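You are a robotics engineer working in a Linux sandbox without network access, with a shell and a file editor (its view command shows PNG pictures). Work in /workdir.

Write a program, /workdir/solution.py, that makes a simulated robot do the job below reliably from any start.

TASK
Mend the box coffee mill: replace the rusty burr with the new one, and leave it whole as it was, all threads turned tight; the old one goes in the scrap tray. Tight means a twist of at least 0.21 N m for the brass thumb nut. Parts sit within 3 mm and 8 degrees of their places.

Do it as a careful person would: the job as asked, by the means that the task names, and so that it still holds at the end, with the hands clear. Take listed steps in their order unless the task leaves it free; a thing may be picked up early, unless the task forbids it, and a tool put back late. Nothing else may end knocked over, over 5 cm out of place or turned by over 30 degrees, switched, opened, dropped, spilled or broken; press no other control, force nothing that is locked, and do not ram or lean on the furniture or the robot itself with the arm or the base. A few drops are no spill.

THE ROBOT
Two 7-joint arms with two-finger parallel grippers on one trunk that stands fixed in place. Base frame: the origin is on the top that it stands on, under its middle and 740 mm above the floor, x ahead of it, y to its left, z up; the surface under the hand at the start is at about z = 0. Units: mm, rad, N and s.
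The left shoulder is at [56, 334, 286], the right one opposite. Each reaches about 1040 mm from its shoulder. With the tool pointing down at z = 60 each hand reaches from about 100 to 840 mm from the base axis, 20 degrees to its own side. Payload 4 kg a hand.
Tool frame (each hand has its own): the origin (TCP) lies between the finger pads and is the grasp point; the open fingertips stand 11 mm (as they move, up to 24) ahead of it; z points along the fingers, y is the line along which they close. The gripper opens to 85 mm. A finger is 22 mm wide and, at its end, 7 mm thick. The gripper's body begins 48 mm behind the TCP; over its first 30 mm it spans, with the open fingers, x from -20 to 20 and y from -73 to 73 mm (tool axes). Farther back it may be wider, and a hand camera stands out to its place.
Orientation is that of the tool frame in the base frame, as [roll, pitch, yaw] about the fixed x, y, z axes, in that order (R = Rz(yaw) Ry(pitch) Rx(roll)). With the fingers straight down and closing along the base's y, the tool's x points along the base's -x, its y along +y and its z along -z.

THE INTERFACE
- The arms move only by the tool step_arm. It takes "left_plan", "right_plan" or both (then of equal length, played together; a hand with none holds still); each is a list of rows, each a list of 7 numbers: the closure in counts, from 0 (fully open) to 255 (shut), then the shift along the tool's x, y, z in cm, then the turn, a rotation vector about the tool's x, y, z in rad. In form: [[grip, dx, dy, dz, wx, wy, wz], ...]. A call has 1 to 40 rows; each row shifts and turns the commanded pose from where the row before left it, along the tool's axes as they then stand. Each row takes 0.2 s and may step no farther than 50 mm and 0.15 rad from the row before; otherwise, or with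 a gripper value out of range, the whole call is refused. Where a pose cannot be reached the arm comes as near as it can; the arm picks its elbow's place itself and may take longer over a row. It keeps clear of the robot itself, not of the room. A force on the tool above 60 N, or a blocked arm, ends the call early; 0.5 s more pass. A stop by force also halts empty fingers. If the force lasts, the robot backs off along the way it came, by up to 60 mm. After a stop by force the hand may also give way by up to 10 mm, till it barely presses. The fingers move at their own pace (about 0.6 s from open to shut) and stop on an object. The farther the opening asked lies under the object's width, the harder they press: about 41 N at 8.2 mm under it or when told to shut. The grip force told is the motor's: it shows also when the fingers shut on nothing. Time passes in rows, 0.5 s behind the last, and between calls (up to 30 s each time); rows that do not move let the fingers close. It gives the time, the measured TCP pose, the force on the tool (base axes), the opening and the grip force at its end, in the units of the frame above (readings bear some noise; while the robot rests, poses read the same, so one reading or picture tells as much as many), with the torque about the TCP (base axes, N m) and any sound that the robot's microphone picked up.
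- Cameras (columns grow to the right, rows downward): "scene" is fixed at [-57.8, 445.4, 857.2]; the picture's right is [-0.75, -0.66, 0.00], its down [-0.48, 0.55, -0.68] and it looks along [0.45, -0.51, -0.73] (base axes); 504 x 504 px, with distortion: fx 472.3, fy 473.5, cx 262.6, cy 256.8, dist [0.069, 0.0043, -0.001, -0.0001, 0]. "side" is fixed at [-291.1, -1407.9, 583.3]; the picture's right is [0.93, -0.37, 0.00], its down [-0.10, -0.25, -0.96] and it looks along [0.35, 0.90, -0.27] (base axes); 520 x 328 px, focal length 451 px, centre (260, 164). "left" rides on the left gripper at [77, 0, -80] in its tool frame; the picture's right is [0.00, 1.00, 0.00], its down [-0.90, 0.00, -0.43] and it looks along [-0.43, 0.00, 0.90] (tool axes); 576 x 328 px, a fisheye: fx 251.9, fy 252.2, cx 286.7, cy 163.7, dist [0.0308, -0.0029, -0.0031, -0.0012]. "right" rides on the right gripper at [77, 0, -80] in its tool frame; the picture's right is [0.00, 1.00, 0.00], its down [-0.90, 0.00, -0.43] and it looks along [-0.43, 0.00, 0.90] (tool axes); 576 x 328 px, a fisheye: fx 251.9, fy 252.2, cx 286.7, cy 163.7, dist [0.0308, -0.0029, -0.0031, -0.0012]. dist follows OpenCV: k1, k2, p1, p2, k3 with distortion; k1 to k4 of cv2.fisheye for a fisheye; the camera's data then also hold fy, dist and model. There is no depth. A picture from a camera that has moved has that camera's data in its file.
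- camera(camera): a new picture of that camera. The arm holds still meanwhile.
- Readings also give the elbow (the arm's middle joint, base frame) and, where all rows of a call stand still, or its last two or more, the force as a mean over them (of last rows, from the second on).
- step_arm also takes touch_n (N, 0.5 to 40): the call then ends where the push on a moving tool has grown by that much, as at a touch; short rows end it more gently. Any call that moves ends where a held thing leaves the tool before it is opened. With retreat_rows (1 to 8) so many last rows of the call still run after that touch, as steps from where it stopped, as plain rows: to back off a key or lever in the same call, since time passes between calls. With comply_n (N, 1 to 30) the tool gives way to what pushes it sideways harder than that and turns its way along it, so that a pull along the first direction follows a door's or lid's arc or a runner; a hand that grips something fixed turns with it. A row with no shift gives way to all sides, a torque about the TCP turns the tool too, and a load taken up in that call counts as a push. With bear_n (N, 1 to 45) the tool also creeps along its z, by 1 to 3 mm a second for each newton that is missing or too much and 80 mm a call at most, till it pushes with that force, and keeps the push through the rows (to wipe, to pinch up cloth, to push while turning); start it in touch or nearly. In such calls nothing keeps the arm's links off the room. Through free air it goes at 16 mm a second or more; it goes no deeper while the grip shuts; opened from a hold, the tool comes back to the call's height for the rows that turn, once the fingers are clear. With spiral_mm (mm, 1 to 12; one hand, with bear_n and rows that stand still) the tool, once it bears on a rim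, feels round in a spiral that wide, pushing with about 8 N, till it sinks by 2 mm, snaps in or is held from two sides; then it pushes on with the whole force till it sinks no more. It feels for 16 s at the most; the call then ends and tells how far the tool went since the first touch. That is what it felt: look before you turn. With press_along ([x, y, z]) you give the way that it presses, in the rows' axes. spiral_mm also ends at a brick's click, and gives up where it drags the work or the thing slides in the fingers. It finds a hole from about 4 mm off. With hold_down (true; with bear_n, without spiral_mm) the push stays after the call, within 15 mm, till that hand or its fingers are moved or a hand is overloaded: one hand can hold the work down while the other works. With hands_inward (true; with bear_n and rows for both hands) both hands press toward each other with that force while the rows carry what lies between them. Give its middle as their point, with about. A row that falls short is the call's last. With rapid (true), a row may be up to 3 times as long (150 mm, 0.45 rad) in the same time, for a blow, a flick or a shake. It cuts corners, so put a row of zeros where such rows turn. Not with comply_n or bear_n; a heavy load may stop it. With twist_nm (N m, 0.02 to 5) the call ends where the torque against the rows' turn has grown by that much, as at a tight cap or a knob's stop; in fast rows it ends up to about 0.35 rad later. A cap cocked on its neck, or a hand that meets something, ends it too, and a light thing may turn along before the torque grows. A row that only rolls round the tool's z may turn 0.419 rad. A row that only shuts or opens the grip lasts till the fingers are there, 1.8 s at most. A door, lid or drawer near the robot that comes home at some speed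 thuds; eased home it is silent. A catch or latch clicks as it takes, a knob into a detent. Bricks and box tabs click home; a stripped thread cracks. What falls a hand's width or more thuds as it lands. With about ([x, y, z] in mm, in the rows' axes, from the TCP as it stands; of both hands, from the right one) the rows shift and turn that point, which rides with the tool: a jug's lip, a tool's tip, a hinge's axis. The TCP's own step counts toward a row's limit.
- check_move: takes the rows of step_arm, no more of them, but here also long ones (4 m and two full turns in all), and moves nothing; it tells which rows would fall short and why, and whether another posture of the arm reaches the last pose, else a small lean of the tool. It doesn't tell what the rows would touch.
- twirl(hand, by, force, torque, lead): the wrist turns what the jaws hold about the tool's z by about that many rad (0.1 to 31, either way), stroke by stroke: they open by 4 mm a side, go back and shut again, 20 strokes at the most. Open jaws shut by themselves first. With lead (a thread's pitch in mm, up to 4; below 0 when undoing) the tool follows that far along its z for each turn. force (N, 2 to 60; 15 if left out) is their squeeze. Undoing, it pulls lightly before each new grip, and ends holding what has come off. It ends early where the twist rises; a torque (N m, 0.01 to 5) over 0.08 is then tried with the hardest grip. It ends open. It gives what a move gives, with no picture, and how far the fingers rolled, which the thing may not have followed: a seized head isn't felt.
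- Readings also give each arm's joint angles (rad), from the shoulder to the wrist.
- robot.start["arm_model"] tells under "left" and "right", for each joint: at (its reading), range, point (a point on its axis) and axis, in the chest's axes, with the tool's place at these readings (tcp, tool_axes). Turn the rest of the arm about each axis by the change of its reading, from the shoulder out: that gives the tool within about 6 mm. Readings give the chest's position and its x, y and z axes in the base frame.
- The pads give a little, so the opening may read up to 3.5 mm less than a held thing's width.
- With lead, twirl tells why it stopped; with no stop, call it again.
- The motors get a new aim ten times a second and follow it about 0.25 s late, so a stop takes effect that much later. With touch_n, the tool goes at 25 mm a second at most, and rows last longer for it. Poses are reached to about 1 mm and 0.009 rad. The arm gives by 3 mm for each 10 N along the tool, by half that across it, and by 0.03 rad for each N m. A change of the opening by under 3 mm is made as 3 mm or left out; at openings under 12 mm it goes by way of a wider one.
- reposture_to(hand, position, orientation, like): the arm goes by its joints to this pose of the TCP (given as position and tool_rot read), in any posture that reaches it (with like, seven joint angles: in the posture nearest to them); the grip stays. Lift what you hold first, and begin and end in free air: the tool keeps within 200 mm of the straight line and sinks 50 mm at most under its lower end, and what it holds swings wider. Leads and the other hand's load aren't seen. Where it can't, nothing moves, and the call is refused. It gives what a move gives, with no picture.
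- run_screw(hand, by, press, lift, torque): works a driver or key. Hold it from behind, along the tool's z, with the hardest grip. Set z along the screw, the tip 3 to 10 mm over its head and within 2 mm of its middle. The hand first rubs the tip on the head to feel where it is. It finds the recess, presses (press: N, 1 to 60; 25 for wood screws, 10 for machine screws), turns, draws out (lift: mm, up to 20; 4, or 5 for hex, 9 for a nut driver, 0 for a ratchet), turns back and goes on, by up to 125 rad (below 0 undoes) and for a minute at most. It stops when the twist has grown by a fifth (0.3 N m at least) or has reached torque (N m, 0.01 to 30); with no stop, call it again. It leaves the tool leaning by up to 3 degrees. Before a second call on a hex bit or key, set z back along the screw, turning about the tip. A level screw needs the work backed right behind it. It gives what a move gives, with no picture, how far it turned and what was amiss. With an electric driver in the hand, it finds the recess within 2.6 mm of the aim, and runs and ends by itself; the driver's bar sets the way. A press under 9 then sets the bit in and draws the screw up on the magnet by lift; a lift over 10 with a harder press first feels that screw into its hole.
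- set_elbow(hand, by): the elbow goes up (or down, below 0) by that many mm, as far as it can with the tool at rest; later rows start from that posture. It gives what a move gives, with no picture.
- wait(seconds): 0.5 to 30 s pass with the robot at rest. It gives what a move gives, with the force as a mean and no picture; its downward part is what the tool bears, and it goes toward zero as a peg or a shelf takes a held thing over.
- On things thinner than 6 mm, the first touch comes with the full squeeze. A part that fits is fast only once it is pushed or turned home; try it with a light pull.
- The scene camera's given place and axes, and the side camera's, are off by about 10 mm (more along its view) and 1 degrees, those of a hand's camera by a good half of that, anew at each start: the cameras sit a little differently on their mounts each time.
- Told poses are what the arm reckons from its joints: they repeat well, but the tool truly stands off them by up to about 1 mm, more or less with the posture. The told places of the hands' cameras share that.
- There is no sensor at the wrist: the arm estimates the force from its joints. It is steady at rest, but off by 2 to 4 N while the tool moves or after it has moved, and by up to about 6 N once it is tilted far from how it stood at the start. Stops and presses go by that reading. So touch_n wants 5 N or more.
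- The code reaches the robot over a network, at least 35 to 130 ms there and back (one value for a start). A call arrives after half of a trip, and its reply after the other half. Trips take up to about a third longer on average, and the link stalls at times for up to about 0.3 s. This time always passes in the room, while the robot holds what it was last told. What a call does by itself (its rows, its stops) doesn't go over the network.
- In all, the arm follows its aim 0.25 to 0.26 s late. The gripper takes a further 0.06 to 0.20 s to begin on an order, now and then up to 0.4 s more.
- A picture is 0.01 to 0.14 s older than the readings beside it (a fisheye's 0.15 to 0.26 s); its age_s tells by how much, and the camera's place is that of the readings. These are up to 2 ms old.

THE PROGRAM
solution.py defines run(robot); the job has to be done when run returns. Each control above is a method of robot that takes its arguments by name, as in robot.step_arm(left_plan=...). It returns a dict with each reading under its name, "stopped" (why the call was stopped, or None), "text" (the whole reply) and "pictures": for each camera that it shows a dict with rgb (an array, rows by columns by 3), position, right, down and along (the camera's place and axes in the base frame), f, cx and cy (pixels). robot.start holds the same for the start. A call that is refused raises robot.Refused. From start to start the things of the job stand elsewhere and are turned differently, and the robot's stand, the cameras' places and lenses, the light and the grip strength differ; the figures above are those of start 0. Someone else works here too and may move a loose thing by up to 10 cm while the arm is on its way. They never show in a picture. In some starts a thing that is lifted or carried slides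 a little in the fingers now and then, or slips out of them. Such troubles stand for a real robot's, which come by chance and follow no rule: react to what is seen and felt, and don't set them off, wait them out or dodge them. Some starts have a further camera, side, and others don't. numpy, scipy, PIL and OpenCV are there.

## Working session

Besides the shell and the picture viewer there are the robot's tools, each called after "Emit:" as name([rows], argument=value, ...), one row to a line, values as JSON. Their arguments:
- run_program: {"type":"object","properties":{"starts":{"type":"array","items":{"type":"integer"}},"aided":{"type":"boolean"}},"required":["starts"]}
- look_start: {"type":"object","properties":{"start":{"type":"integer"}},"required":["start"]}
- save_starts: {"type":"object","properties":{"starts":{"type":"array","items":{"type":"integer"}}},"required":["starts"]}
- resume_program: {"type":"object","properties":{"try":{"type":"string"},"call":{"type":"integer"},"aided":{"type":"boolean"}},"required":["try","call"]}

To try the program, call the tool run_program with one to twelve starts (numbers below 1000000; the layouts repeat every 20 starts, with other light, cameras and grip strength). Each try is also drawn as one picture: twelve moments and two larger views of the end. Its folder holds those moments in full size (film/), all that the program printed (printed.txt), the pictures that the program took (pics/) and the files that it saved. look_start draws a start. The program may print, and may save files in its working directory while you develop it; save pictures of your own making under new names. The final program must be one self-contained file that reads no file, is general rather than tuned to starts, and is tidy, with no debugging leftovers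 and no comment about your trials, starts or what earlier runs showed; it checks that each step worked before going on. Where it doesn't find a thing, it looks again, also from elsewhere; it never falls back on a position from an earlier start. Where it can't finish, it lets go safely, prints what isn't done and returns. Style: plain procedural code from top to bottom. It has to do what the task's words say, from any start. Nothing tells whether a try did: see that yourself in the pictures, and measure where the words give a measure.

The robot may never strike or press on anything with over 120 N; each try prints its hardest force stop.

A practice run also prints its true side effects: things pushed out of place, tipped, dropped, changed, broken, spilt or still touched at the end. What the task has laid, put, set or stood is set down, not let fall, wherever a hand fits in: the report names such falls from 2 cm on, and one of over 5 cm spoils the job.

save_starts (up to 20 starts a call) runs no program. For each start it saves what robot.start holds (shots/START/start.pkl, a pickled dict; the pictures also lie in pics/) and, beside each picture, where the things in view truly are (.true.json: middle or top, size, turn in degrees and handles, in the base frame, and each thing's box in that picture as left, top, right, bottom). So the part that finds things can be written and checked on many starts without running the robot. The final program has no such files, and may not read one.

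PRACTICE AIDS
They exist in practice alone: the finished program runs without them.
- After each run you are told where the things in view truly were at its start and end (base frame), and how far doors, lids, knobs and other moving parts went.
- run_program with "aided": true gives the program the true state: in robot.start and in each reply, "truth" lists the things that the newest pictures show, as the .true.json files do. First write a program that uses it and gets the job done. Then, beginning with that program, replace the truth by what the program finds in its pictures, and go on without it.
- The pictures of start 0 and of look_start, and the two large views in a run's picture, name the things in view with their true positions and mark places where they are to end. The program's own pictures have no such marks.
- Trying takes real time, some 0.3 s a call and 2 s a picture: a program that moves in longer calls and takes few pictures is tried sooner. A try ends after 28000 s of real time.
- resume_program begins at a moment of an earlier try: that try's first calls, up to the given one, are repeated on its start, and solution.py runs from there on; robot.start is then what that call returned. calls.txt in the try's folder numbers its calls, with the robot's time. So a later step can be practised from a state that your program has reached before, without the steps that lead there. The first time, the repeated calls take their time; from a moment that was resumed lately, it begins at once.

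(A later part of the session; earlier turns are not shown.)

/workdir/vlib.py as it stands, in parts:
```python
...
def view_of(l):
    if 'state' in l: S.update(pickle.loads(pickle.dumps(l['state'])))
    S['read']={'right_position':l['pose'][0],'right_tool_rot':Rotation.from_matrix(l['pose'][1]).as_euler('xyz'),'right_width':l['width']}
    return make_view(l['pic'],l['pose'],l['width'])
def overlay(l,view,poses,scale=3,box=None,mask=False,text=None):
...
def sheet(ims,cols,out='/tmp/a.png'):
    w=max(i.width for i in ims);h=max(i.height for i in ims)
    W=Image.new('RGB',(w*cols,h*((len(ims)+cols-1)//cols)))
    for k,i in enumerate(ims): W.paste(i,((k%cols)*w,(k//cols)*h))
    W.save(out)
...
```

Emit:
run_program(starts=[9,13,7,6,12,2,21,26,29,31,34,35], aided=true)

```text
start 9: the program ran to its end; ended at 1256 s after 487 calls; force stops 0; side effects: none; picture: runs/027_start9/film.png
truly, at the start (base frame, mm): new burr middle [191.0, 29.0, 20.0], turned -14.0 degrees; grinding ring middle [265.0, 180.0, 79.0], turned -90.0 degrees; brass hopper middle [265.0, 180.0, 110.0], turned -90.0 degrees; spacer sleeve middle [265.0, 180.0, 118.0], turned -90.0 degrees; crank handle middle [265.0, 166.0, 149.0], turned -90.0 degrees; brass thumb nut middle [265.0, 180.0, 157.0], turned -90.0 degrees; scrap tray inside top [305.0, -150.0, 12.0], turned -90.0 degrees; box coffee mill leaflet middle [557.0, 175.0, 133.0], turned -88.0 degrees; scrap tray middle [305.0, -150.0, 20.0], turned -90.0 degrees; box mill body middle [265.0, 180.0, 84.0], turned -90.0 degrees; box mill drawer middle [258.0, 180.0, 31.0], slid to 0.0 (shut 0.0, open 60.0); green board middle [285.0, 180.0, 4.0], turned -90.0 degrees; instant coffee jar lid middle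 [870.0, 370.0, 256.0], turned 180.0 degrees
truly, at the end (base frame, mm): new burr middle [265.0, 182.0, 78.0], turned -94.0 degrees; grinding ring middle [265.0, 182.0, 79.0], turned -90.0 degrees; brass hopper middle [265.0, 182.0, 110.0], turned -91.0 degrees; spacer sleeve middle [265.0, 182.0, 118.0], turned -87.0 degrees; crank handle middle [264.0, 168.0, 148.0], turned -93.0 degrees; brass thumb nut middle [265.0, 181.0, 156.0], turned 123.0 degrees; rusty burr middle [304.0, -151.0, 24.0], turned 151.0 degrees; scrap tray inside top [305.0, -150.0, 12.0], turned -90.0 degrees; scrap tray middle [305.0, -150.0, 20.0], turned -90.0 degrees; blue napkin middle [284.0, -371.0, 25.0], its own corners [[300.0, -339.0, 1.0], [394.0, -379.0, 1.0], [316.0, -320.0, 36.0], [164.0, -352.0, 30.0]], 18% lying open; box mill body middle [265.0, 181.0, 84.0], turned -90.0 degrees; box mill drawer middle [258.0, 181.0, 31.0], slid to 0.0 (shut 0.0, open 60.0); green board middle [285.0, 181.0, 4.0], turned -90.0 degrees
truly, parts that move: box mill drawer slides from 0 (shut) to 60 (open) mm: 0 at the start, 0 to 0 on the way, 0 at the end
[2|-1] TODO [('in', 'nut'), ('out', 'old burr'), ('out', 'nut')]
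[165|8] FELL nut out r 28 [ 19.3   6.  113. ] tilt 103
[540|35] FELL old burr out r 66 [  3.9 -66.4  58. ] tilt 127
[888|77] FELL nut in r 8 [  31.7 -259.6   22. ] tilt 90
The mill is mended and the old burr lies in the scrap tray.
[1256|99] end real 2949

start 13: the program ran to its end; ended at 871 s after 382 calls; force stops 0; side effects: none; picture: runs/027_start13/film.png
truly, at the start (base frame, mm): new burr middle [195.0, -47.0, 20.0], turned -174.0 degrees; grinding ring middle [265.0, 130.0, 79.0], turned -90.0 degrees; brass hopper middle [265.0, 130.0, 110.0], turned -90.0 degrees; spacer sleeve middle [265.0, 130.0, 118.0], turned -90.0 degrees; crank handle middle [265.0, 116.0, 149.0], turned -90.0 degrees; brass thumb nut middle [265.0, 130.0, 157.0], turned -90.0 degrees; rusty burr middle [265.0, 130.0, 78.0], turned -90.0 degrees; scrap tray inside top [305.0, -200.0, 12.0], turned -90.0 degrees; box coffee mill leaflet middle [550.0, 130.0, 133.0], turned -90.0 degrees; box mill body middle [265.0, 130.0, 84.0], turned -90.0 degrees; box mill drawer middle [258.0, 130.0, 31.0], slid to 0.0 (shut 0.0, open 60.0); scrap tray middle [305.0, -200.0, 20.0], turned -90.0 degrees; green board middle [285.0, 130.0, 4.0], turned -90.0 degrees
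truly, at the end (base frame, mm): new burr middle [265.0, 131.0, 78.0], turned 165.0 degrees; grinding ring middle [265.0, 130.0, 79.0], turned -90.0 degrees; brass hopper middle [265.0, 130.0, 110.0], turned -89.0 degrees; spacer sleeve middle [265.0, 131.0, 118.0], turned -96.0 degrees; crank handle middle [265.0, 117.0, 148.0], turned -90.0 degrees; brass thumb nut middle [265.0, 130.0, 156.0], turned 50.0 degrees; rusty burr middle [305.0, -201.0, 24.0], turned -79.0 degrees; scrap tray inside top [305.0, -200.0, 12.0], turned -90.0 degrees; scrap tray middle [305.0, -200.0, 20.0], turned -90.0 degrees; blue napkin middle [284.0, -421.0, 25.0], its own corners [[300.0, -389.0, 1.0], [394.0, -429.0, 1.0], [316.0, -370.0, 36.0], [164.0, -402.0, 30.0]], 18% lying open; box mill body middle [265.0, 130.0, 84.0], turned -90.0 degrees; box mill drawer middle [258.0, 130.0, 31.0], slid to 0.0 (shut 0.0, open 60.0); green board middle [285.0, 130.0, 4.0], turned -90.0 degrees
truly, parts that move: box mill drawer slides from 0 (shut) to 60 (open) mm: 0 at the start, 0 to 0 on the way, 0 at the end
[3|-1] TODO [('in', 'new burr'), ('off', 'old burr'), ('out', 'nut')]
[160|8] FELL nut out r 35 [ 17.1  12.9 113. ] tilt 103
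[505|35] FELL old burr off r 73 [ 0.1  0.2 78. ] tilt 0
[551|41] FELL new burr in r 104 [ -32.7 -132.5   20. ] tilt 0
The mill is mended and the old burr lies in the scrap tray.
[871|71] end real 2260

start 7: the program ran to its end; ended at 1123 s after 453 calls; force stops 0; side effects: none; picture: runs/027_start7/film.png
truly, at the start (base frame, mm): new burr middle [213.0, -226.0, 20.0], turned -136.0 degrees; grinding ring middle [265.0, 80.0, 79.0], turned -90.0 degrees; brass hopper middle [265.0, 80.0, 110.0], turned -90.0 degrees; spacer sleeve middle [265.0, 80.0, 118.0], turned -90.0 degrees; crank handle middle [265.0, 66.0, 149.0], turned -90.0 degrees; brass thumb nut middle [265.0, 80.0, 157.0], turned -90.0 degrees; scrap tray inside top [305.0, -250.0, 12.0], turned -90.0 degrees; scrap tray middle [305.0, -250.0, 20.0], turned -90.0 degrees; box coffee mill leaflet middle [557.0, 22.0, 133.0], turned -90.0 degrees; box mill body middle [265.0, 80.0, 84.0], turned -90.0 degrees; box mill drawer middle [258.0, 80.0, 31.0], slid to 0.0 (shut 0.0, open 60.0); green board middle [285.0, 80.0, 4.0], turned -90.0 degrees; blue napkin middle [284.0, -471.0, 25.0], its own corners [[300.0, -439.0, 1.0], [394.0, -479.0, 1.0], [316.0, -420.0, 36.0], [164.0, -452.0, 30.0]], 18% lying open
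truly, at the end (base frame, mm): new burr middle [265.0, 80.0, 78.0], turned -14.0 degrees; grinding ring middle [265.0, 81.0, 79.0], turned -76.0 degrees; brass hopper middle [265.0, 79.0, 110.0], turned -87.0 degrees; spacer sleeve middle [265.0, 80.0, 118.0], turned -89.0 degrees; crank handle middle [266.0, 66.0, 148.0], turned -90.0 degrees; brass thumb nut middle [266.0, 79.0, 156.0], turned 20.0 degrees; rusty burr middle [305.0, -249.0, 24.0], turned -77.0 degrees; scrap tray inside top [305.0, -250.0, 12.0], turned -90.0 degrees; scrap tray middle [305.0, -250.0, 20.0], turned -90.0 degrees; blue napkin middle [284.0, -471.0, 25.0], its own corners [[300.0, -439.0, 1.0], [394.0, -479.0, 1.0], [316.0, -420.0, 36.0], [164.0, -452.0, 30.0]], 18% lying open; box mill body middle [266.0, 79.0, 84.0], turned -89.0 degrees; box coffee mill leaflet middle [557.0, 22.0, 133.0], turned -90.0 degrees; box mill drawer middle [259.0, 79.0, 31.0], slid to 0.0 (shut 0.0, open 60.0); green board middle [285.0, 80.0, 4.0], turned -90.0 degrees
truly, parts that move: box mill drawer slides from 0 (shut) to 60 (open) mm: 0 at the start, 0 to 0 on the way, 0 at the end
[4|-1] TODO [('in', 'crank'), ('in', 'new burr'), ('out', 'old burr')]
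[278|18] FELL old burr out r 50 [ 0.5 -0.9 78. ] tilt 0
[325|24] FELL new burr in r 112 [ -21.8 -105.4   20. ] tilt 180
[754|68] FELL crank in r 91 [  17.3 -126.9   23. ] tilt 0
The mill is mended and the old burr lies in the scrap tray.
[1123|91] end real 2745

start 6: the program ran to its end; ended at 357 s after 115 calls; force stops 0; side effects: none; picture: runs/027_start6/film.png
truly, at the start (base frame, mm): new burr middle [206.0, -70.0, 20.0], turned 160.0 degrees; grinding ring middle [265.0, 180.0, 79.0], turned -90.0 degrees; brass hopper middle [265.0, 180.0, 110.0], turned -90.0 degrees; spacer sleeve middle [265.0, 180.0, 118.0], turned -90.0 degrees; crank handle middle [265.0, 166.0, 149.0], turned -90.0 degrees; brass thumb nut middle [265.0, 180.0, 157.0], turned -90.0 degrees; scrap tray inside top [305.0, -150.0, 12.0], turned -90.0 degrees; scrap tray middle [305.0, -150.0, 20.0], turned -90.0 degrees; box coffee mill leaflet middle [558.0, 231.0, 133.0], turned -90.0 degrees; box mill body middle [265.0, 180.0, 84.0], turned -90.0 degrees; box mill drawer middle [258.0, 180.0, 31.0], slid to 0.0 (shut 0.0, open 60.0); green board middle [285.0, 180.0, 4.0], turned -90.0 degrees
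truly, at the end (base frame, mm): new burr middle [206.0, -70.0, 20.0], turned 160.0 degrees; grinding ring middle [266.0, 180.0, 79.0], turned -90.0 degrees; brass hopper middle [266.0, 180.0, 110.0], turned -90.0 degrees; spacer sleeve middle [265.0, 180.0, 118.0], turned -90.0 degrees; crank handle middle [288.0, 155.0, 118.0], turned -71.0 degrees; brass thumb nut middle [389.0, 216.0, 17.0], turned -64.0 degrees; scrap tray inside top [305.0, -150.0, 12.0], turned -90.0 degrees; scrap tray middle [305.0, -150.0, 20.0], turned -90.0 degrees; blue napkin middle [284.0, -371.0, 25.0], its own corners [[300.0, -339.0, 1.0], [394.0, -379.0, 1.0], [316.0, -320.0, 36.0], [164.0, -352.0, 30.0]], 18% lying open
truly, parts that move: box mill drawer slides from 0 (shut) to 60 (open) mm: 0 at the start, 0 to 0 on the way, 0 at the end
[3|-1] TODO [('out', 'sleeve'), ('in', 'ring'), ('out', 'crank')]
[186|10] FELL crank out r 45 [ 22.3 -25.3 118. ] tilt 151
Not done, from taking the mill apart on: the crank is not to be seen
[357|25] end real 1223

start 12: the program ran to its end; ended at 1024 s after 408 calls; force stops 0; side effects: mill hopper was dropped, not set down; mill crank was dropped, not set down; picture: runs/027_start12/film.png
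truly, at the start (base frame, mm): new burr middle [183.0, -49.0, 20.0], turned -168.0 degrees; grinding ring middle [265.0, 230.0, 79.0], turned -90.0 degrees; brass hopper middle [265.0, 230.0, 110.0], turned -90.0 degrees; spacer sleeve middle [265.0, 230.0, 118.0], turned -90.0 degrees; crank handle middle [265.0, 216.0, 149.0], turned -90.0 degrees; brass thumb nut middle [265.0, 230.0, 157.0], turned -90.0 degrees; scrap tray inside top [305.0, -100.0, 12.0], turned -90.0 degrees; scrap tray middle [305.0, -100.0, 20.0], turned -90.0 degrees; box coffee mill leaflet middle [562.0, 213.0, 133.0], turned -91.0 degrees; box mill body middle [265.0, 230.0, 84.0], turned -90.0 degrees
truly, at the end (base frame, mm): new burr middle [265.0, 230.0, 78.0], turned 168.0 degrees; grinding ring middle [265.0, 230.0, 79.0], turned -89.0 degrees; brass hopper middle [265.0, 230.0, 110.0], turned -90.0 degrees; spacer sleeve middle [265.0, 229.0, 118.0], turned -90.0 degrees; crank handle middle [265.0, 216.0, 148.0], turned -91.0 degrees; brass thumb nut middle [265.0, 230.0, 156.0], turned 65.0 degrees; rusty burr middle [307.0, -102.0, 24.0], turned -90.0 degrees; scrap tray inside top [305.0, -100.0, 12.0], turned -90.0 degrees; scrap tray middle [305.0, -100.0, 20.0], turned -90.0 degrees; blue napkin middle [284.0, -321.0, 25.0], its own corners [[300.0, -289.0, 1.0], [394.0, -329.0, 1.0], [316.0, -270.0, 36.0], [164.0, -302.0, 30.0]], 18% lying open; box mill body middle [265.0, 230.0, 84.0], turned -90.0 degrees; box mill drawer middle [258.0, 230.0, 31.0], slid to 0.0 (shut 0.0, open 60.0); green board middle [285.0, 230.0, 4.0], turned -90.0 degrees
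truly, parts that move: box mill drawer slides from 0 (shut) to 60 (open) mm: 0 at the start, 0 to 0 on the way, 0 at the end
[2|-1] TODO [('in', 'crank'), ('in', 'hopper'), ('in', 'crank')]
[358|30] FELL hopper in r 90 [ -57.1 -122.1   26. ] tilt 0
[490|45] FELL crank in r 8 [ 91.5 -87.3  23. ] tilt 0
[632|56] FELL crank in r 17 [  69.  -106.3   18. ] tilt 173
The mill is mended and the old burr lies in the scrap tray.
[1024|78] end real 2732

start 2: the program ran to its end; ended at 1011 s after 422 calls; force stops 0; side effects: none; picture: runs/027_start2/film.png
truly, at the start (base frame, mm): new burr middle [269.0, 14.0, 20.0], turned 86.0 degrees; grinding ring middle [315.0, 130.0, 79.0], turned -90.0 degrees; brass hopper middle [315.0, 130.0, 110.0], turned -90.0 degrees; spacer sleeve middle [315.0, 130.0, 118.0], turned -90.0 degrees; crank handle middle [315.0, 116.0, 149.0], turned -90.0 degrees; brass thumb nut middle [315.0, 130.0, 157.0], turned -90.0 degrees; scrap tray inside top [273.0, -176.0, 12.0], turned -171.0 degrees; box mill body middle [315.0, 130.0, 84.0], turned -90.0 degrees; scrap tray middle [273.0, -176.0, 20.0], turned -171.0 degrees; box mill drawer middle [308.0, 130.0, 31.0], slid to 0.0 (shut 0.0, open 60.0); green board middle [335.0, 130.0, 4.0], turned -90.0 degrees; box coffee mill leaflet middle [610.0, 118.0, 133.0], turned -90.0 degrees
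truly, at the end (base frame, mm): new burr middle [314.0, 132.0, 78.0], turned -23.0 degrees; grinding ring middle [313.0, 133.0, 79.0], turned -106.0 degrees; brass hopper middle [314.0, 132.0, 110.0], turned -90.0 degrees; spacer sleeve middle [314.0, 132.0, 118.0], turned -91.0 degrees; crank handle middle [314.0, 118.0, 148.0], turned -91.0 degrees; brass thumb nut middle [314.0, 132.0, 156.0], turned 20.0 degrees; rusty burr middle [274.0, -177.0, 24.0], turned -95.0 degrees; scrap tray inside top [273.0, -176.0, 12.0], turned -171.0 degrees; scrap tray middle [273.0, -176.0, 20.0], turned -171.0 degrees; blue napkin middle [334.0, -422.0, 22.0], its own corners [[350.0, -389.0, 1.0], [444.0, -435.0, 1.0], [365.0, -369.0, 22.0], [211.0, -406.0, 31.0]], 19% lying open; box mill body middle [314.0, 132.0, 84.0], turned -91.0 degrees; box mill drawer middle [307.0, 132.0, 31.0], slid to 0.0 (shut 0.0, open 60.0); green board middle [335.0, 130.0, 4.0], turned -90.0 degrees
truly, parts that move: box mill drawer slides from 0 (shut) to 60 (open) mm: 0 at the start, 0 to 0 on the way, 0 at the end
[4|-1] TODO [('in', 'new burr'), ('in', 'nut'), ('in', 'new burr')]
[303|22] FELL new burr in r 16 [   3.1 -129.4   23. ] tilt 118
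[600|52] FELL new burr in r 85 [  33.5 -116.    28. ] tilt 36
[828|83] FELL nut in r 113 [119.8  23.5  17. ] tilt 0
The mill is mended and the old burr lies in the scrap tray.
[1011|92] end real 2629

start 21: the program ran to its end; ended at 865 s after 391 calls; force stops 0; side effects: none; picture: runs/027_start21/film.png
truly, at the start (base frame, mm): new burr middle [208.0, -63.0, 20.0], turned 28.0 degrees; grinding ring middle [265.0, 180.0, 79.0], turned -90.0 degrees; brass hopper middle [265.0, 180.0, 110.0], turned -90.0 degrees; spacer sleeve middle [265.0, 180.0, 118.0], turned -90.0 degrees; crank handle middle [265.0, 166.0, 149.0], turned -90.0 degrees; brass thumb nut middle [265.0, 180.0, 157.0], turned -90.0 degrees; rusty burr middle [265.0, 180.0, 78.0], turned -90.0 degrees; scrap tray inside top [305.0, -150.0, 12.0], turned -90.0 degrees; scrap tray middle [305.0, -150.0, 20.0], turned -90.0 degrees; box mill body middle [265.0, 180.0, 84.0], turned -90.0 degrees; box coffee mill leaflet middle [559.0, 199.0, 133.0], turned -90.0 degrees; box mill drawer middle [258.0, 180.0, 31.0], slid to 0.0 (shut 0.0, open 60.0); green board middle [285.0, 180.0, 4.0], turned -90.0 degrees; instant coffee jar lid middle [870.0, 370.0, 256.0], turned 180.0 degrees; frappe glass middle [880.0, 540.0, 208.0], turned 38.0 degrees; instant coffee jar middle [870.0, 370.0, 190.0], turned 180.0 degrees
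truly, at the end (base frame, mm): new burr middle [265.0, 181.0, 78.0], turned 116.0 degrees; grinding ring middle [265.0, 182.0, 79.0], turned -90.0 degrees; brass hopper middle [265.0, 181.0, 110.0], turned 30.0 degrees; spacer sleeve middle [265.0, 181.0, 118.0], turned -87.0 degrees; crank handle middle [265.0, 167.0, 148.0], turned -90.0 degrees; brass thumb nut middle [265.0, 180.0, 156.0], turned 49.0 degrees; rusty burr middle [304.0, -150.0, 24.0], turned -80.0 degrees; scrap tray inside top [305.0, -150.0, 12.0], turned -90.0 degrees; scrap tray middle [305.0, -150.0, 20.0], turned -90.0 degrees; blue napkin middle [284.0, -371.0, 25.0], its own corners [[300.0, -339.0, 1.0], [394.0, -379.0, 1.0], [316.0, -320.0, 36.0], [164.0, -352.0, 30.0]], 18% lying open; box mill body middle [265.0, 180.0, 84.0], turned -90.0 degrees; box mill drawer middle [258.0, 180.0, 31.0], slid to 0.0 (shut 0.0, open 60.0); green board middle [285.0, 180.0, 4.0], turned -90.0 degrees
truly, parts that move: box mill drawer slides from 0 (shut) to 60 (open) mm: 0 at the start, 0 to 0 on the way, 0 at the end
[1|-1] TODO [('in', 'new burr'), ('out', 'sleeve'), ('in', 'nut')]
[204|12] FELL sleeve out r 70 [ -0.   -0.2 118. ] tilt 0
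[319|24] FELL new burr in r 125 [  49.3 -246.4   20. ] tilt 0
[673|65] FELL nut in r 48 [115.3  30.5  17. ] tilt 0
The mill is mended and the old burr lies in the scrap tray.
[865|75] end real 2300

start 26: the program ran to its end; ended at 711 s after 235 calls; force stops 0; side effects: none; picture: runs/027_start26/film.png
truly, at the start (base frame, mm): new burr middle [206.0, -70.0, 20.0], turned 160.0 degrees; grinding ring middle [265.0, 180.0, 79.0], turned -90.0 degrees; brass hopper middle [265.0, 180.0, 110.0], turned -90.0 degrees; spacer sleeve middle [265.0, 180.0, 118.0], turned -90.0 degrees; crank handle middle [265.0, 166.0, 149.0], turned -90.0 degrees; brass thumb nut middle [265.0, 180.0, 157.0], turned -90.0 degrees; scrap tray inside top [305.0, -150.0, 12.0], turned -90.0 degrees; scrap tray middle [305.0, -150.0, 20.0], turned -90.0 degrees; box coffee mill leaflet middle [558.0, 231.0, 133.0], turned -90.0 degrees; box mill body middle [265.0, 180.0, 84.0], turned -90.0 degrees; box mill drawer middle [258.0, 180.0, 31.0], slid to 0.0 (shut 0.0, open 60.0); green board middle [285.0, 180.0, 4.0], turned -90.0 degrees; blue napkin middle [284.0, -371.0, 25.0], its own corners [[300.0, -339.0, 1.0], [394.0, -379.0, 1.0], [316.0, -320.0, 36.0], [164.0, -352.0, 30.0]], 18% lying open
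truly, at the end (base frame, mm): new burr middle [390.0, 55.0, 23.0], turned 69.0 degrees; grinding ring middle [329.0, 350.0, 21.0], turned -90.0 degrees; brass hopper middle [236.0, 52.0, 26.0], turned -84.0 degrees; spacer sleeve middle [454.0, 191.0, 12.0], turned 180.0 degrees; crank handle middle [325.0, 34.0, 23.0], turned -125.0 degrees; brass thumb nut middle [390.0, 215.0, 17.0], turned -62.0 degrees; rusty burr middle [307.0, -153.0, 24.0], turned -80.0 degrees; scrap tray inside top [305.0, -150.0, 12.0], turned -90.0 degrees; scrap tray middle [305.0, -150.0, 20.0], turned -90.0 degrees; blue napkin middle [284.0, -372.0, 24.0], its own corners [[300.0, -339.0, 1.0], [395.0, -379.0, 1.0], [317.0, -316.0, 43.0], [160.0, -356.0, 31.0]], 19% lying open
truly, parts that move: box mill drawer slides from 0 (shut) to 60 (open) mm: 0 at the start, 0 to 0 on the way, 0 at the end
[3|-1] TODO [('in', 'crank'), ('in', 'new burr'), ('in', 'crank')]
[346|25] FELL new burr in r 33 [152.3 -30.   23. ] tilt 118
Not done, from putting the mill together with the new burr on: the new burr is not to be seen
[711|61] end real 1776

start 29: the program ran to its end; ended at 1064 s after 464 calls; force stops 0; side effects: none; picture: runs/027_start29/film.png
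truly, at the start (base frame, mm): new burr middle [191.0, 29.0, 20.0], turned -14.0 degrees; grinding ring middle [265.0, 180.0, 79.0], turned -90.0 degrees; brass hopper middle [265.0, 180.0, 110.0], turned -90.0 degrees; spacer sleeve middle [265.0, 180.0, 118.0], turned -90.0 degrees; crank handle middle [265.0, 166.0, 149.0], turned -90.0 degrees; brass thumb nut middle [265.0, 180.0, 157.0], turned -90.0 degrees; rusty burr middle [265.0, 180.0, 78.0], turned -90.0 degrees; scrap tray inside top [305.0, -150.0, 12.0], turned -90.0 degrees; box coffee mill leaflet middle [557.0, 175.0, 133.0], turned -88.0 degrees; box mill body middle [265.0, 180.0, 84.0], turned -90.0 degrees; box mill drawer middle [258.0, 180.0, 31.0], slid to 0.0 (shut 0.0, open 60.0); green board middle [285.0, 180.0, 4.0], turned -90.0 degrees; scrap tray middle [305.0, -150.0, 20.0], turned -90.0 degrees; filter jug lid middle [880.0, 90.0, 393.0], turned 40.0 degrees; filter hopper middle [880.0, 90.0, 313.0], turned 40.0 degrees
truly, at the end (base frame, mm): new burr middle [265.0, 181.0, 78.0], turned -58.0 degrees; grinding ring middle [265.0, 180.0, 79.0], turned -90.0 degrees; brass hopper middle [265.0, 180.0, 110.0], turned -92.0 degrees; spacer sleeve middle [265.0, 180.0, 118.0], turned -80.0 degrees; crank handle middle [265.0, 167.0, 148.0], turned -91.0 degrees; brass thumb nut middle [265.0, 180.0, 156.0], turned 157.0 degrees; rusty burr middle [302.0, -151.0, 24.0], turned -45.0 degrees; scrap tray inside top [305.0, -150.0, 12.0], turned -90.0 degrees; scrap tray middle [305.0, -150.0, 20.0], turned -90.0 degrees; blue napkin middle [284.0, -371.0, 25.0], its own corners [[300.0, -339.0, 1.0], [394.0, -379.0, 1.0], [316.0, -320.0, 36.0], [164.0, -352.0, 30.0]], 18%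 lying open; box mill body middle [265.0, 180.0, 84.0], turned -90.0 degrees; box mill drawer middle [258.0, 180.0, 31.0], slid to 0.0 (shut 0.0, open 60.0); green board middle [285.0, 180.0, 4.0], turned -90.0 degrees
truly, parts that move: box mill drawer slides from 0 (shut) to 60 (open) mm: 0 at the start, 0 to 0 on the way, 0 at the end
[3|-1] TODO [('in', 'nut'), ('out', 'nut'), ('out', 'old burr')]
[158|8] FELL nut out r 38 [ 24.9   5.7 136. ] tilt 45
[363|26] FELL old burr out r 97 [  7.1 -65.4  33. ] tilt 95
[874|85] FELL nut in r 120 [  67.9 -103.7   17. ] tilt 0
The mill is mended and the old burr lies in the scrap tray.
[1064|95] end real 2758

start 31: the program ran to its end; ended at 1149 s after 426 calls; force stops 0; side effects: none; picture: runs/027_start31/film.png
truly, at the start (base frame, mm): new burr middle [202.0, -157.0, 20.0], turned -64.0 degrees; grinding ring middle [265.0, 30.0, 79.0], turned -90.0 degrees; brass hopper middle [265.0, 30.0, 110.0], turned -90.0 degrees; spacer sleeve middle [265.0, 30.0, 118.0], turned -90.0 degrees; crank handle middle [265.0, 16.0, 149.0], turned -90.0 degrees; brass thumb nut middle [265.0, 30.0, 157.0], turned -90.0 degrees; rusty burr middle [265.0, 30.0, 78.0], turned -90.0 degrees; scrap tray inside top [222.0, -272.0, 12.0], turned 92.0 degrees; box coffee mill leaflet middle [559.0, 50.0, 133.0], turned -90.0 degrees; coffee bean jar lid middle [870.0, 100.0, 256.0], turned 180.0 degrees; blue napkin middle [284.0, -521.0, 25.0], its own corners [[300.0, -489.0, 1.0], [394.0, -529.0, 1.0], [316.0, -470.0, 36.0], [164.0, -502.0, 30.0]], 18% lying open; scrap tray middle [222.0, -272.0, 20.0], turned 92.0 degrees; filter jug lid middle [880.0, -60.0, 393.0], turned 40.0 degrees; filter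 hopper middle [880.0, -60.0, 313.0], turned 40.0 degrees; coffee bean jar middle [870.0, 100.0, 190.0], turned 180.0 degrees; instant coffee jar lid middle [870.0, 220.0, 256.0], turned 180.0 degrees
truly, at the end (base frame, mm): new burr middle [266.0, 28.0, 78.0], turned -142.0 degrees; grinding ring middle [265.0, 28.0, 79.0], turned -108.0 degrees; brass hopper middle [266.0, 28.0, 110.0], turned -89.0 degrees; spacer sleeve middle [266.0, 28.0, 118.0], turned -88.0 degrees; crank handle middle [267.0, 15.0, 148.0], turned -87.0 degrees; brass thumb nut middle [266.0, 28.0, 156.0], turned 26.0 degrees; rusty burr middle [218.0, -273.0, 24.0], turned -14.0 degrees; scrap tray inside top [222.0, -272.0, 12.0], turned 92.0 degrees; scrap tray middle [222.0, -272.0, 20.0], turned 92.0 degrees; blue napkin middle [284.0, -521.0, 25.0], its own corners [[300.0, -489.0, 1.0], [394.0, -529.0, 1.0], [316.0, -470.0, 36.0], [164.0, -502.0, 30.0]], 18% lying open; box mill body middle [266.0, 28.0, 84.0], turned -87.0 degrees; box mill drawer middle [259.0, 28.0, 31.0], slid to 0.0 (shut 0.0, open 60.0); green board middle [285.0, 30.0, 4.0], turned -90.0 degrees
truly, parts that move: box mill drawer slides from 0 (shut) to 60 (open) mm: 0 at the start, 0 to 0 on the way, 0 at the end
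[5|-1] TODO [('out', 'old burr'), ('out', 'crank'), ('out', 'crank')]
[183|10] FELL crank out r 98 [121.4 -12.4  19. ] tilt 90
[737|45] FELL old burr out r 96 [-49.4 -74.8  23. ] tilt 117
The mill is mended and the old burr lies in the scrap tray.
[1149|81] end real 3104

start 34: the program ran to its end; ended at 770 s after 342 calls; force stops 0; side effects: none; picture: runs/027_start34/film.png
truly, at the start (base frame, mm): new burr middle [202.0, -86.0, 20.0], turned -19.0 degrees; grinding ring middle [265.0, 180.0, 79.0], turned -90.0 degrees; brass hopper middle [265.0, 180.0, 110.0], turned -90.0 degrees; spacer sleeve middle [265.0, 180.0, 118.0], turned -90.0 degrees; crank handle middle [265.0, 166.0, 149.0], turned -90.0 degrees; brass thumb nut middle [265.0, 180.0, 157.0], turned -90.0 degrees; rusty burr middle [265.0, 180.0, 78.0], turned -90.0 degrees; scrap tray inside top [305.0, -150.0, 12.0], turned -90.0 degrees; scrap tray middle [305.0, -150.0, 20.0], turned -90.0 degrees; box coffee mill leaflet middle [556.0, 177.0, 133.0], turned -89.0 degrees; box mill body middle [265.0, 180.0, 84.0], turned -90.0 degrees; box mill drawer middle [258.0, 180.0, 31.0], slid to 0.0 (shut 0.0, open 60.0); green board middle [285.0, 180.0, 4.0], turned -90.0 degrees
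truly, at the end (base frame, mm): new burr middle [265.0, 181.0, 78.0], turned -29.0 degrees; grinding ring middle [267.0, 181.0, 79.0], turned -90.0 degrees; brass hopper middle [265.0, 180.0, 110.0], turned -89.0 degrees; spacer sleeve middle [265.0, 181.0, 118.0], turned -87.0 degrees; crank handle middle [264.0, 167.0, 148.0], turned -91.0 degrees; brass thumb nut middle [264.0, 180.0, 156.0], turned -147.0 degrees; rusty burr middle [302.0, -151.0, 24.0], turned -79.0 degrees; scrap tray inside top [305.0, -150.0, 12.0], turned -90.0 degrees; scrap tray middle [305.0, -150.0, 20.0], turned -90.0 degrees; blue napkin middle [284.0, -371.0, 25.0], its own corners [[300.0, -339.0, 1.0], [394.0, -379.0, 1.0], [316.0, -320.0, 36.0], [164.0, -352.0, 30.0]], 18% lying open; box mill body middle [264.0, 180.0, 84.0], turned -90.0 degrees; box mill drawer middle [258.0, 180.0, 31.0], slid to 0.0 (shut 0.0, open 60.0); green board middle [285.0, 180.0, 4.0], turned -90.0 degrees
truly, parts that move: box mill drawer slides from 0 (shut) to 60 (open) mm: 0 at the start, 0 to 0 on the way, 0 at the end
[3|-1] TODO [('off', 'crank'), ('out', 'nut'), ('off', 'old burr')]
[166|8] FELL nut out r 48 [ 18.7   3.6 114. ] tilt 91
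[442|31] FELL old burr off r 70 [ 1.   1.5 78. ] tilt 0
The mill is mended and the old burr lies in the scrap tray.
[770|60] end real 2222

start 35: the program ran to its end; ended at 1027 s after 428 calls; force stops 0; side effects: none; picture: runs/027_start35/film.png
truly, at the start (base frame, mm): new burr middle [237.0, 59.0, 20.0], turned -39.0 degrees; grinding ring middle [315.0, 230.0, 79.0], turned -90.0 degrees; brass hopper middle [315.0, 230.0, 110.0], turned -90.0 degrees; spacer sleeve middle [315.0, 230.0, 118.0], turned -90.0 degrees; crank handle middle [315.0, 216.0, 149.0], turned -90.0 degrees; brass thumb nut middle [315.0, 230.0, 157.0], turned -90.0 degrees; rusty burr middle [315.0, 230.0, 78.0], turned -90.0 degrees; scrap tray inside top [350.0, -16.0, 12.0], turned -145.0 degrees; box coffee mill leaflet middle [600.0, 230.0, 133.0], turned -90.0 degrees; scrap tray middle [350.0, -16.0, 20.0], turned -145.0 degrees; box mill body middle [315.0, 230.0, 84.0], turned -90.0 degrees; box mill drawer middle [308.0, 230.0, 31.0], slid to 0.0 (shut 0.0, open 60.0); green board middle [335.0, 230.0, 4.0], turned -90.0 degrees; instant coffee jar lid middle [920.0, 420.0, 256.0], turned 180.0 degrees; frappe glass middle [930.0, 590.0, 208.0], turned 38.0 degrees; instant coffee jar middle [920.0, 420.0, 190.0], turned 180.0 degrees
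truly, at the end (base frame, mm): new burr middle [315.0, 230.0, 78.0], turned -85.0 degrees; grinding ring middle [315.0, 230.0, 79.0], turned -90.0 degrees; brass hopper middle [315.0, 230.0, 110.0], turned -90.0 degrees; spacer sleeve middle [315.0, 230.0, 118.0], turned -91.0 degrees; crank handle middle [315.0, 216.0, 148.0], turned -91.0 degrees; brass thumb nut middle [315.0, 230.0, 156.0], turned 41.0 degrees; rusty burr middle [348.0, -15.0, 24.0], turned -90.0 degrees; scrap tray inside top [350.0, -16.0, 12.0], turned -145.0 degrees; scrap tray middle [350.0, -16.0, 20.0], turned -145.0 degrees; blue napkin middle [334.0, -321.0, 25.0], its own corners [[350.0, -289.0, 1.0], [444.0, -329.0, 1.0], [366.0, -270.0, 36.0], [214.0, -302.0, 30.0]], 18% lying open; box mill body middle [315.0, 230.0, 84.0], turned -90.0 degrees; box mill drawer middle [308.0, 230.0, 31.0], slid to 0.0 (shut 0.0, open 60.0); green board middle [335.0, 230.0, 4.0], turned -90.0 degrees; box coffee mill leaflet middle [600.0, 230.0, 133.0], turned -90.0 degrees
truly, parts that move: box mill drawer slides from 0 (shut) to 60 (open) mm: 0 at the start, 0 to 0 on the way, 0 at the end
[2|-1] TODO [('in', 'nut'), ('out', 'crank'), ('out', 'crank')]
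[184|10] FELL crank out r 128 [ 94.5 -84.5  19. ] tilt 90
[639|58] FELL nut in r 69 [ 88.4 -27.8  22. ] tilt 90
The mill is mended and the old burr lies in the scrap tray.
[1027|80] end real 2652
```

```bash
cd /workdir && ./tr 027_start6 "FELL crank" 30; ./tr 027_start26 "FELL new" 14; cat > t19.py <<'E'
from vlib import *
L=pickle.load(open('runs/027_start6/log.pkl','rb'))
ims=[overlay(L[i],view_of(L[i]),{},1.2) for i in (13,14,15)]
L=pickle.load(open('runs/027_start26/log.pkl','rb'))
ims+=[overlay(L[i],view_of(L[i]),{},1.2) for i in (27,)]
sheet(ims,2)
E
OMP_NUM_THREADS=1 python t19.py
```

```text
[186|10] FELL crank out r 45 [ 22.3 -25.3 118. ] tilt 151
[186|10] > recover crank
[192|11] check_on_shaft crank False 
[197|12] strangers [[299.0, 106.0]]
[209|15] fit_anyhow crank [299.4 105.9 25. ] -23.91 0.25 [317.3 150.6 76.2] tilt 172 h -149 true [[288.0, 155.0, 118.0], 151]
[248|16] strangers []
[248|16] changes []
[252|17] strangers []
[252|17] changes []
[255|18] strangers [[298.0, 102.0]]
[255|18] changes []
[260|19] strangers []
[260|19] changes []
[276|22] fit_anyhow crank [265.8 180.2 103. ] 69.02 0.39 [292.9 149.1 137.3] tilt 19 h -61 true [[288.0, 155.0, 118.0], 151]
[324|25] fit_anyhow crank [ 304.2 -151.9 23. ] -36.18 0.23 [ 336.9 -146.1 27.3] tilt 91 h -179 true [[288.0, 155.0, 118.0], 151]
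[357|25] end real 1223
[346|25] FELL new burr in r 33 [152.3 -30. 23. ] tilt 118
[346|25] > recover new burr
[352|26] check_on_shaft new burr False 
[355|27] strangers [[426.0, 149.0]]
[368|30] recognise sleeve False err [-62.6 -35.2 12. ] tilt 0/90 h 0/180
[368|30] recognise sleeve False err [-62.6 -35.2 12. ] tilt 0/90 h 0/180
[368|30] recognise sleeve False err [-62.6 -35.2 12. ] tilt 0/90 h 0/180
[368|30] recognise nut True 0.88 err [0.8 0.1 0. ] tilt 0/0 h -60/-62
[368|30] fit_anyhow new burr [425.6 149.3 25. ] 46.41 0.44 [419.1 150.2 23.2] tilt 118 h -17 true [[418.0, 150.0, 23.0], 118]
[400|33] fit_anyhow new burr [266.1 179.6 103. ] -18.3 0.2 [258.5 170.2 176.3] tilt 123 h 6 true [[418.0, 150.0, 23.0], 118]
[419|34] strangers [[426.0, 161.0]]
[419|34] changes [[449.0, 204.0]]
[431|36] recognise sleeve False err [-62.6 -35.2 12. ] tilt 0/90 h 0/180
[431|36] recognise sleeve False err [-62.6 -35.2 12. ] tilt 0/90 h 0/180
```

View /tmp/a.png

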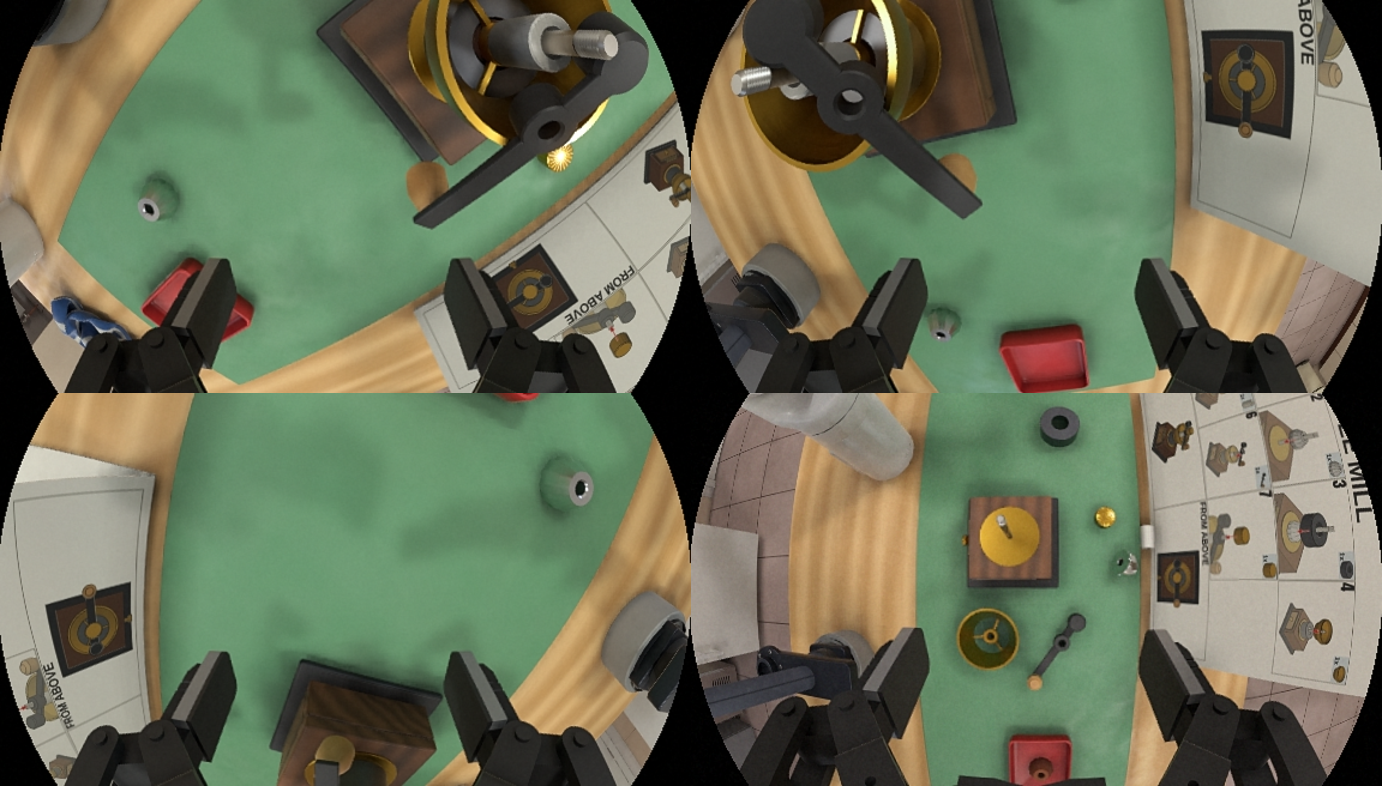

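```bash
cd /workdir && ./tr 027_start26 "FELL new" 200 | grep -v -E "recognise (sleeve|nut|crank|hopper)" | sed -n 9,70p
```

```text
[431|36] fit_anyhow new burr [449.5 204.3 15. ] 34.16 0.49 [418.9 150.4 23.8] tilt 118 h -15 true [[418.0, 150.0, 23.0], 118]
[431|36] choose_grip new burr 1.0 (([418.9, 150.4, 35.5]), -10, 0, 36, 50)
[450|36] descend True [ 0.4 -0.4 -0.1] [1.1, -0.1, 0.5]
[451|36] seize new burr True 37.5 42.6 [1.3, -0.3, 0.5] yaw -10
[454|36] > stand_up new burr
[454|36] > touch_down 
[470|36] lower 1.17 [-0.8, -0.9, 1.1] xy [-0.3 -0.3]
[477|37] strangers [[391.0, 57.0]]
[496|40] fit_anyhow new burr [391.5 57. 25. ] 16.51 0.34 [391.1 54.9 24.1] tilt 116 h 99 true [[390.0, 55.0, 23.0], 117]
[516|41] strangers [[393.0, 59.0], [280.0, -161.0]]
[516|41] changes [[450.0, 204.0]]
[527|43] fit_anyhow new burr [450. 204.3 15. ] 24.71 0.39 [457.6 190.9 18.4] tilt 95 h -0 true [[390.0, 55.0, 23.0], 117]
[550|46] recognise old burr True 0.74 err [ 1. -0.4 0. ] tilt 0/0 h 11/-80
[550|46] fit_anyhow new burr [ 279.6 -161. 25. ] 0 0 true [[390.0, 55.0, 23.0], 117]
[565|47] strangers [[393.0, 50.0]]
[565|47] changes [[202.0, -451.0]]
[580|48] > untwist 
[606|50] fit_anyhow new burr [ 201.7 -450.9 15. ] 7.98 0.32 [ 238.4 -418.4 14.4] tilt 139 h -149 true [[390.0, 55.0, 23.0], 117]
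[619|51] strangers [[393.0, 56.0]]
[619|51] changes [[452.0, 192.0]]
[623|52] strangers [[393.0, 58.0], [279.0, -174.0]]
[623|52] changes [[451.0, 191.0]]
[640|55] fit_anyhow new burr [237.1 52.2 24. ] -10.23 0.2 [236.3 51.9 24.5] tilt 177 h -18 true [[390.0, 55.0, 23.0], 117]
[671|58] fit_anyhow new burr [266.1 179.6 103. ] -20.28 0.19 [257.8 173.8 175. ] tilt 122 h 4 true [[390.0, 55.0, 23.0], 117]
[697|61] recognise old burr True 0.69 err [1.2 0.4 0. ] tilt 0/0 h 11/-80
[697|61] fit_anyhow new burr [ 305.5 -150. 23. ] 0 0 true [[390.0, 55.0, 23.0], 117]
[711|61] end real 1776
```

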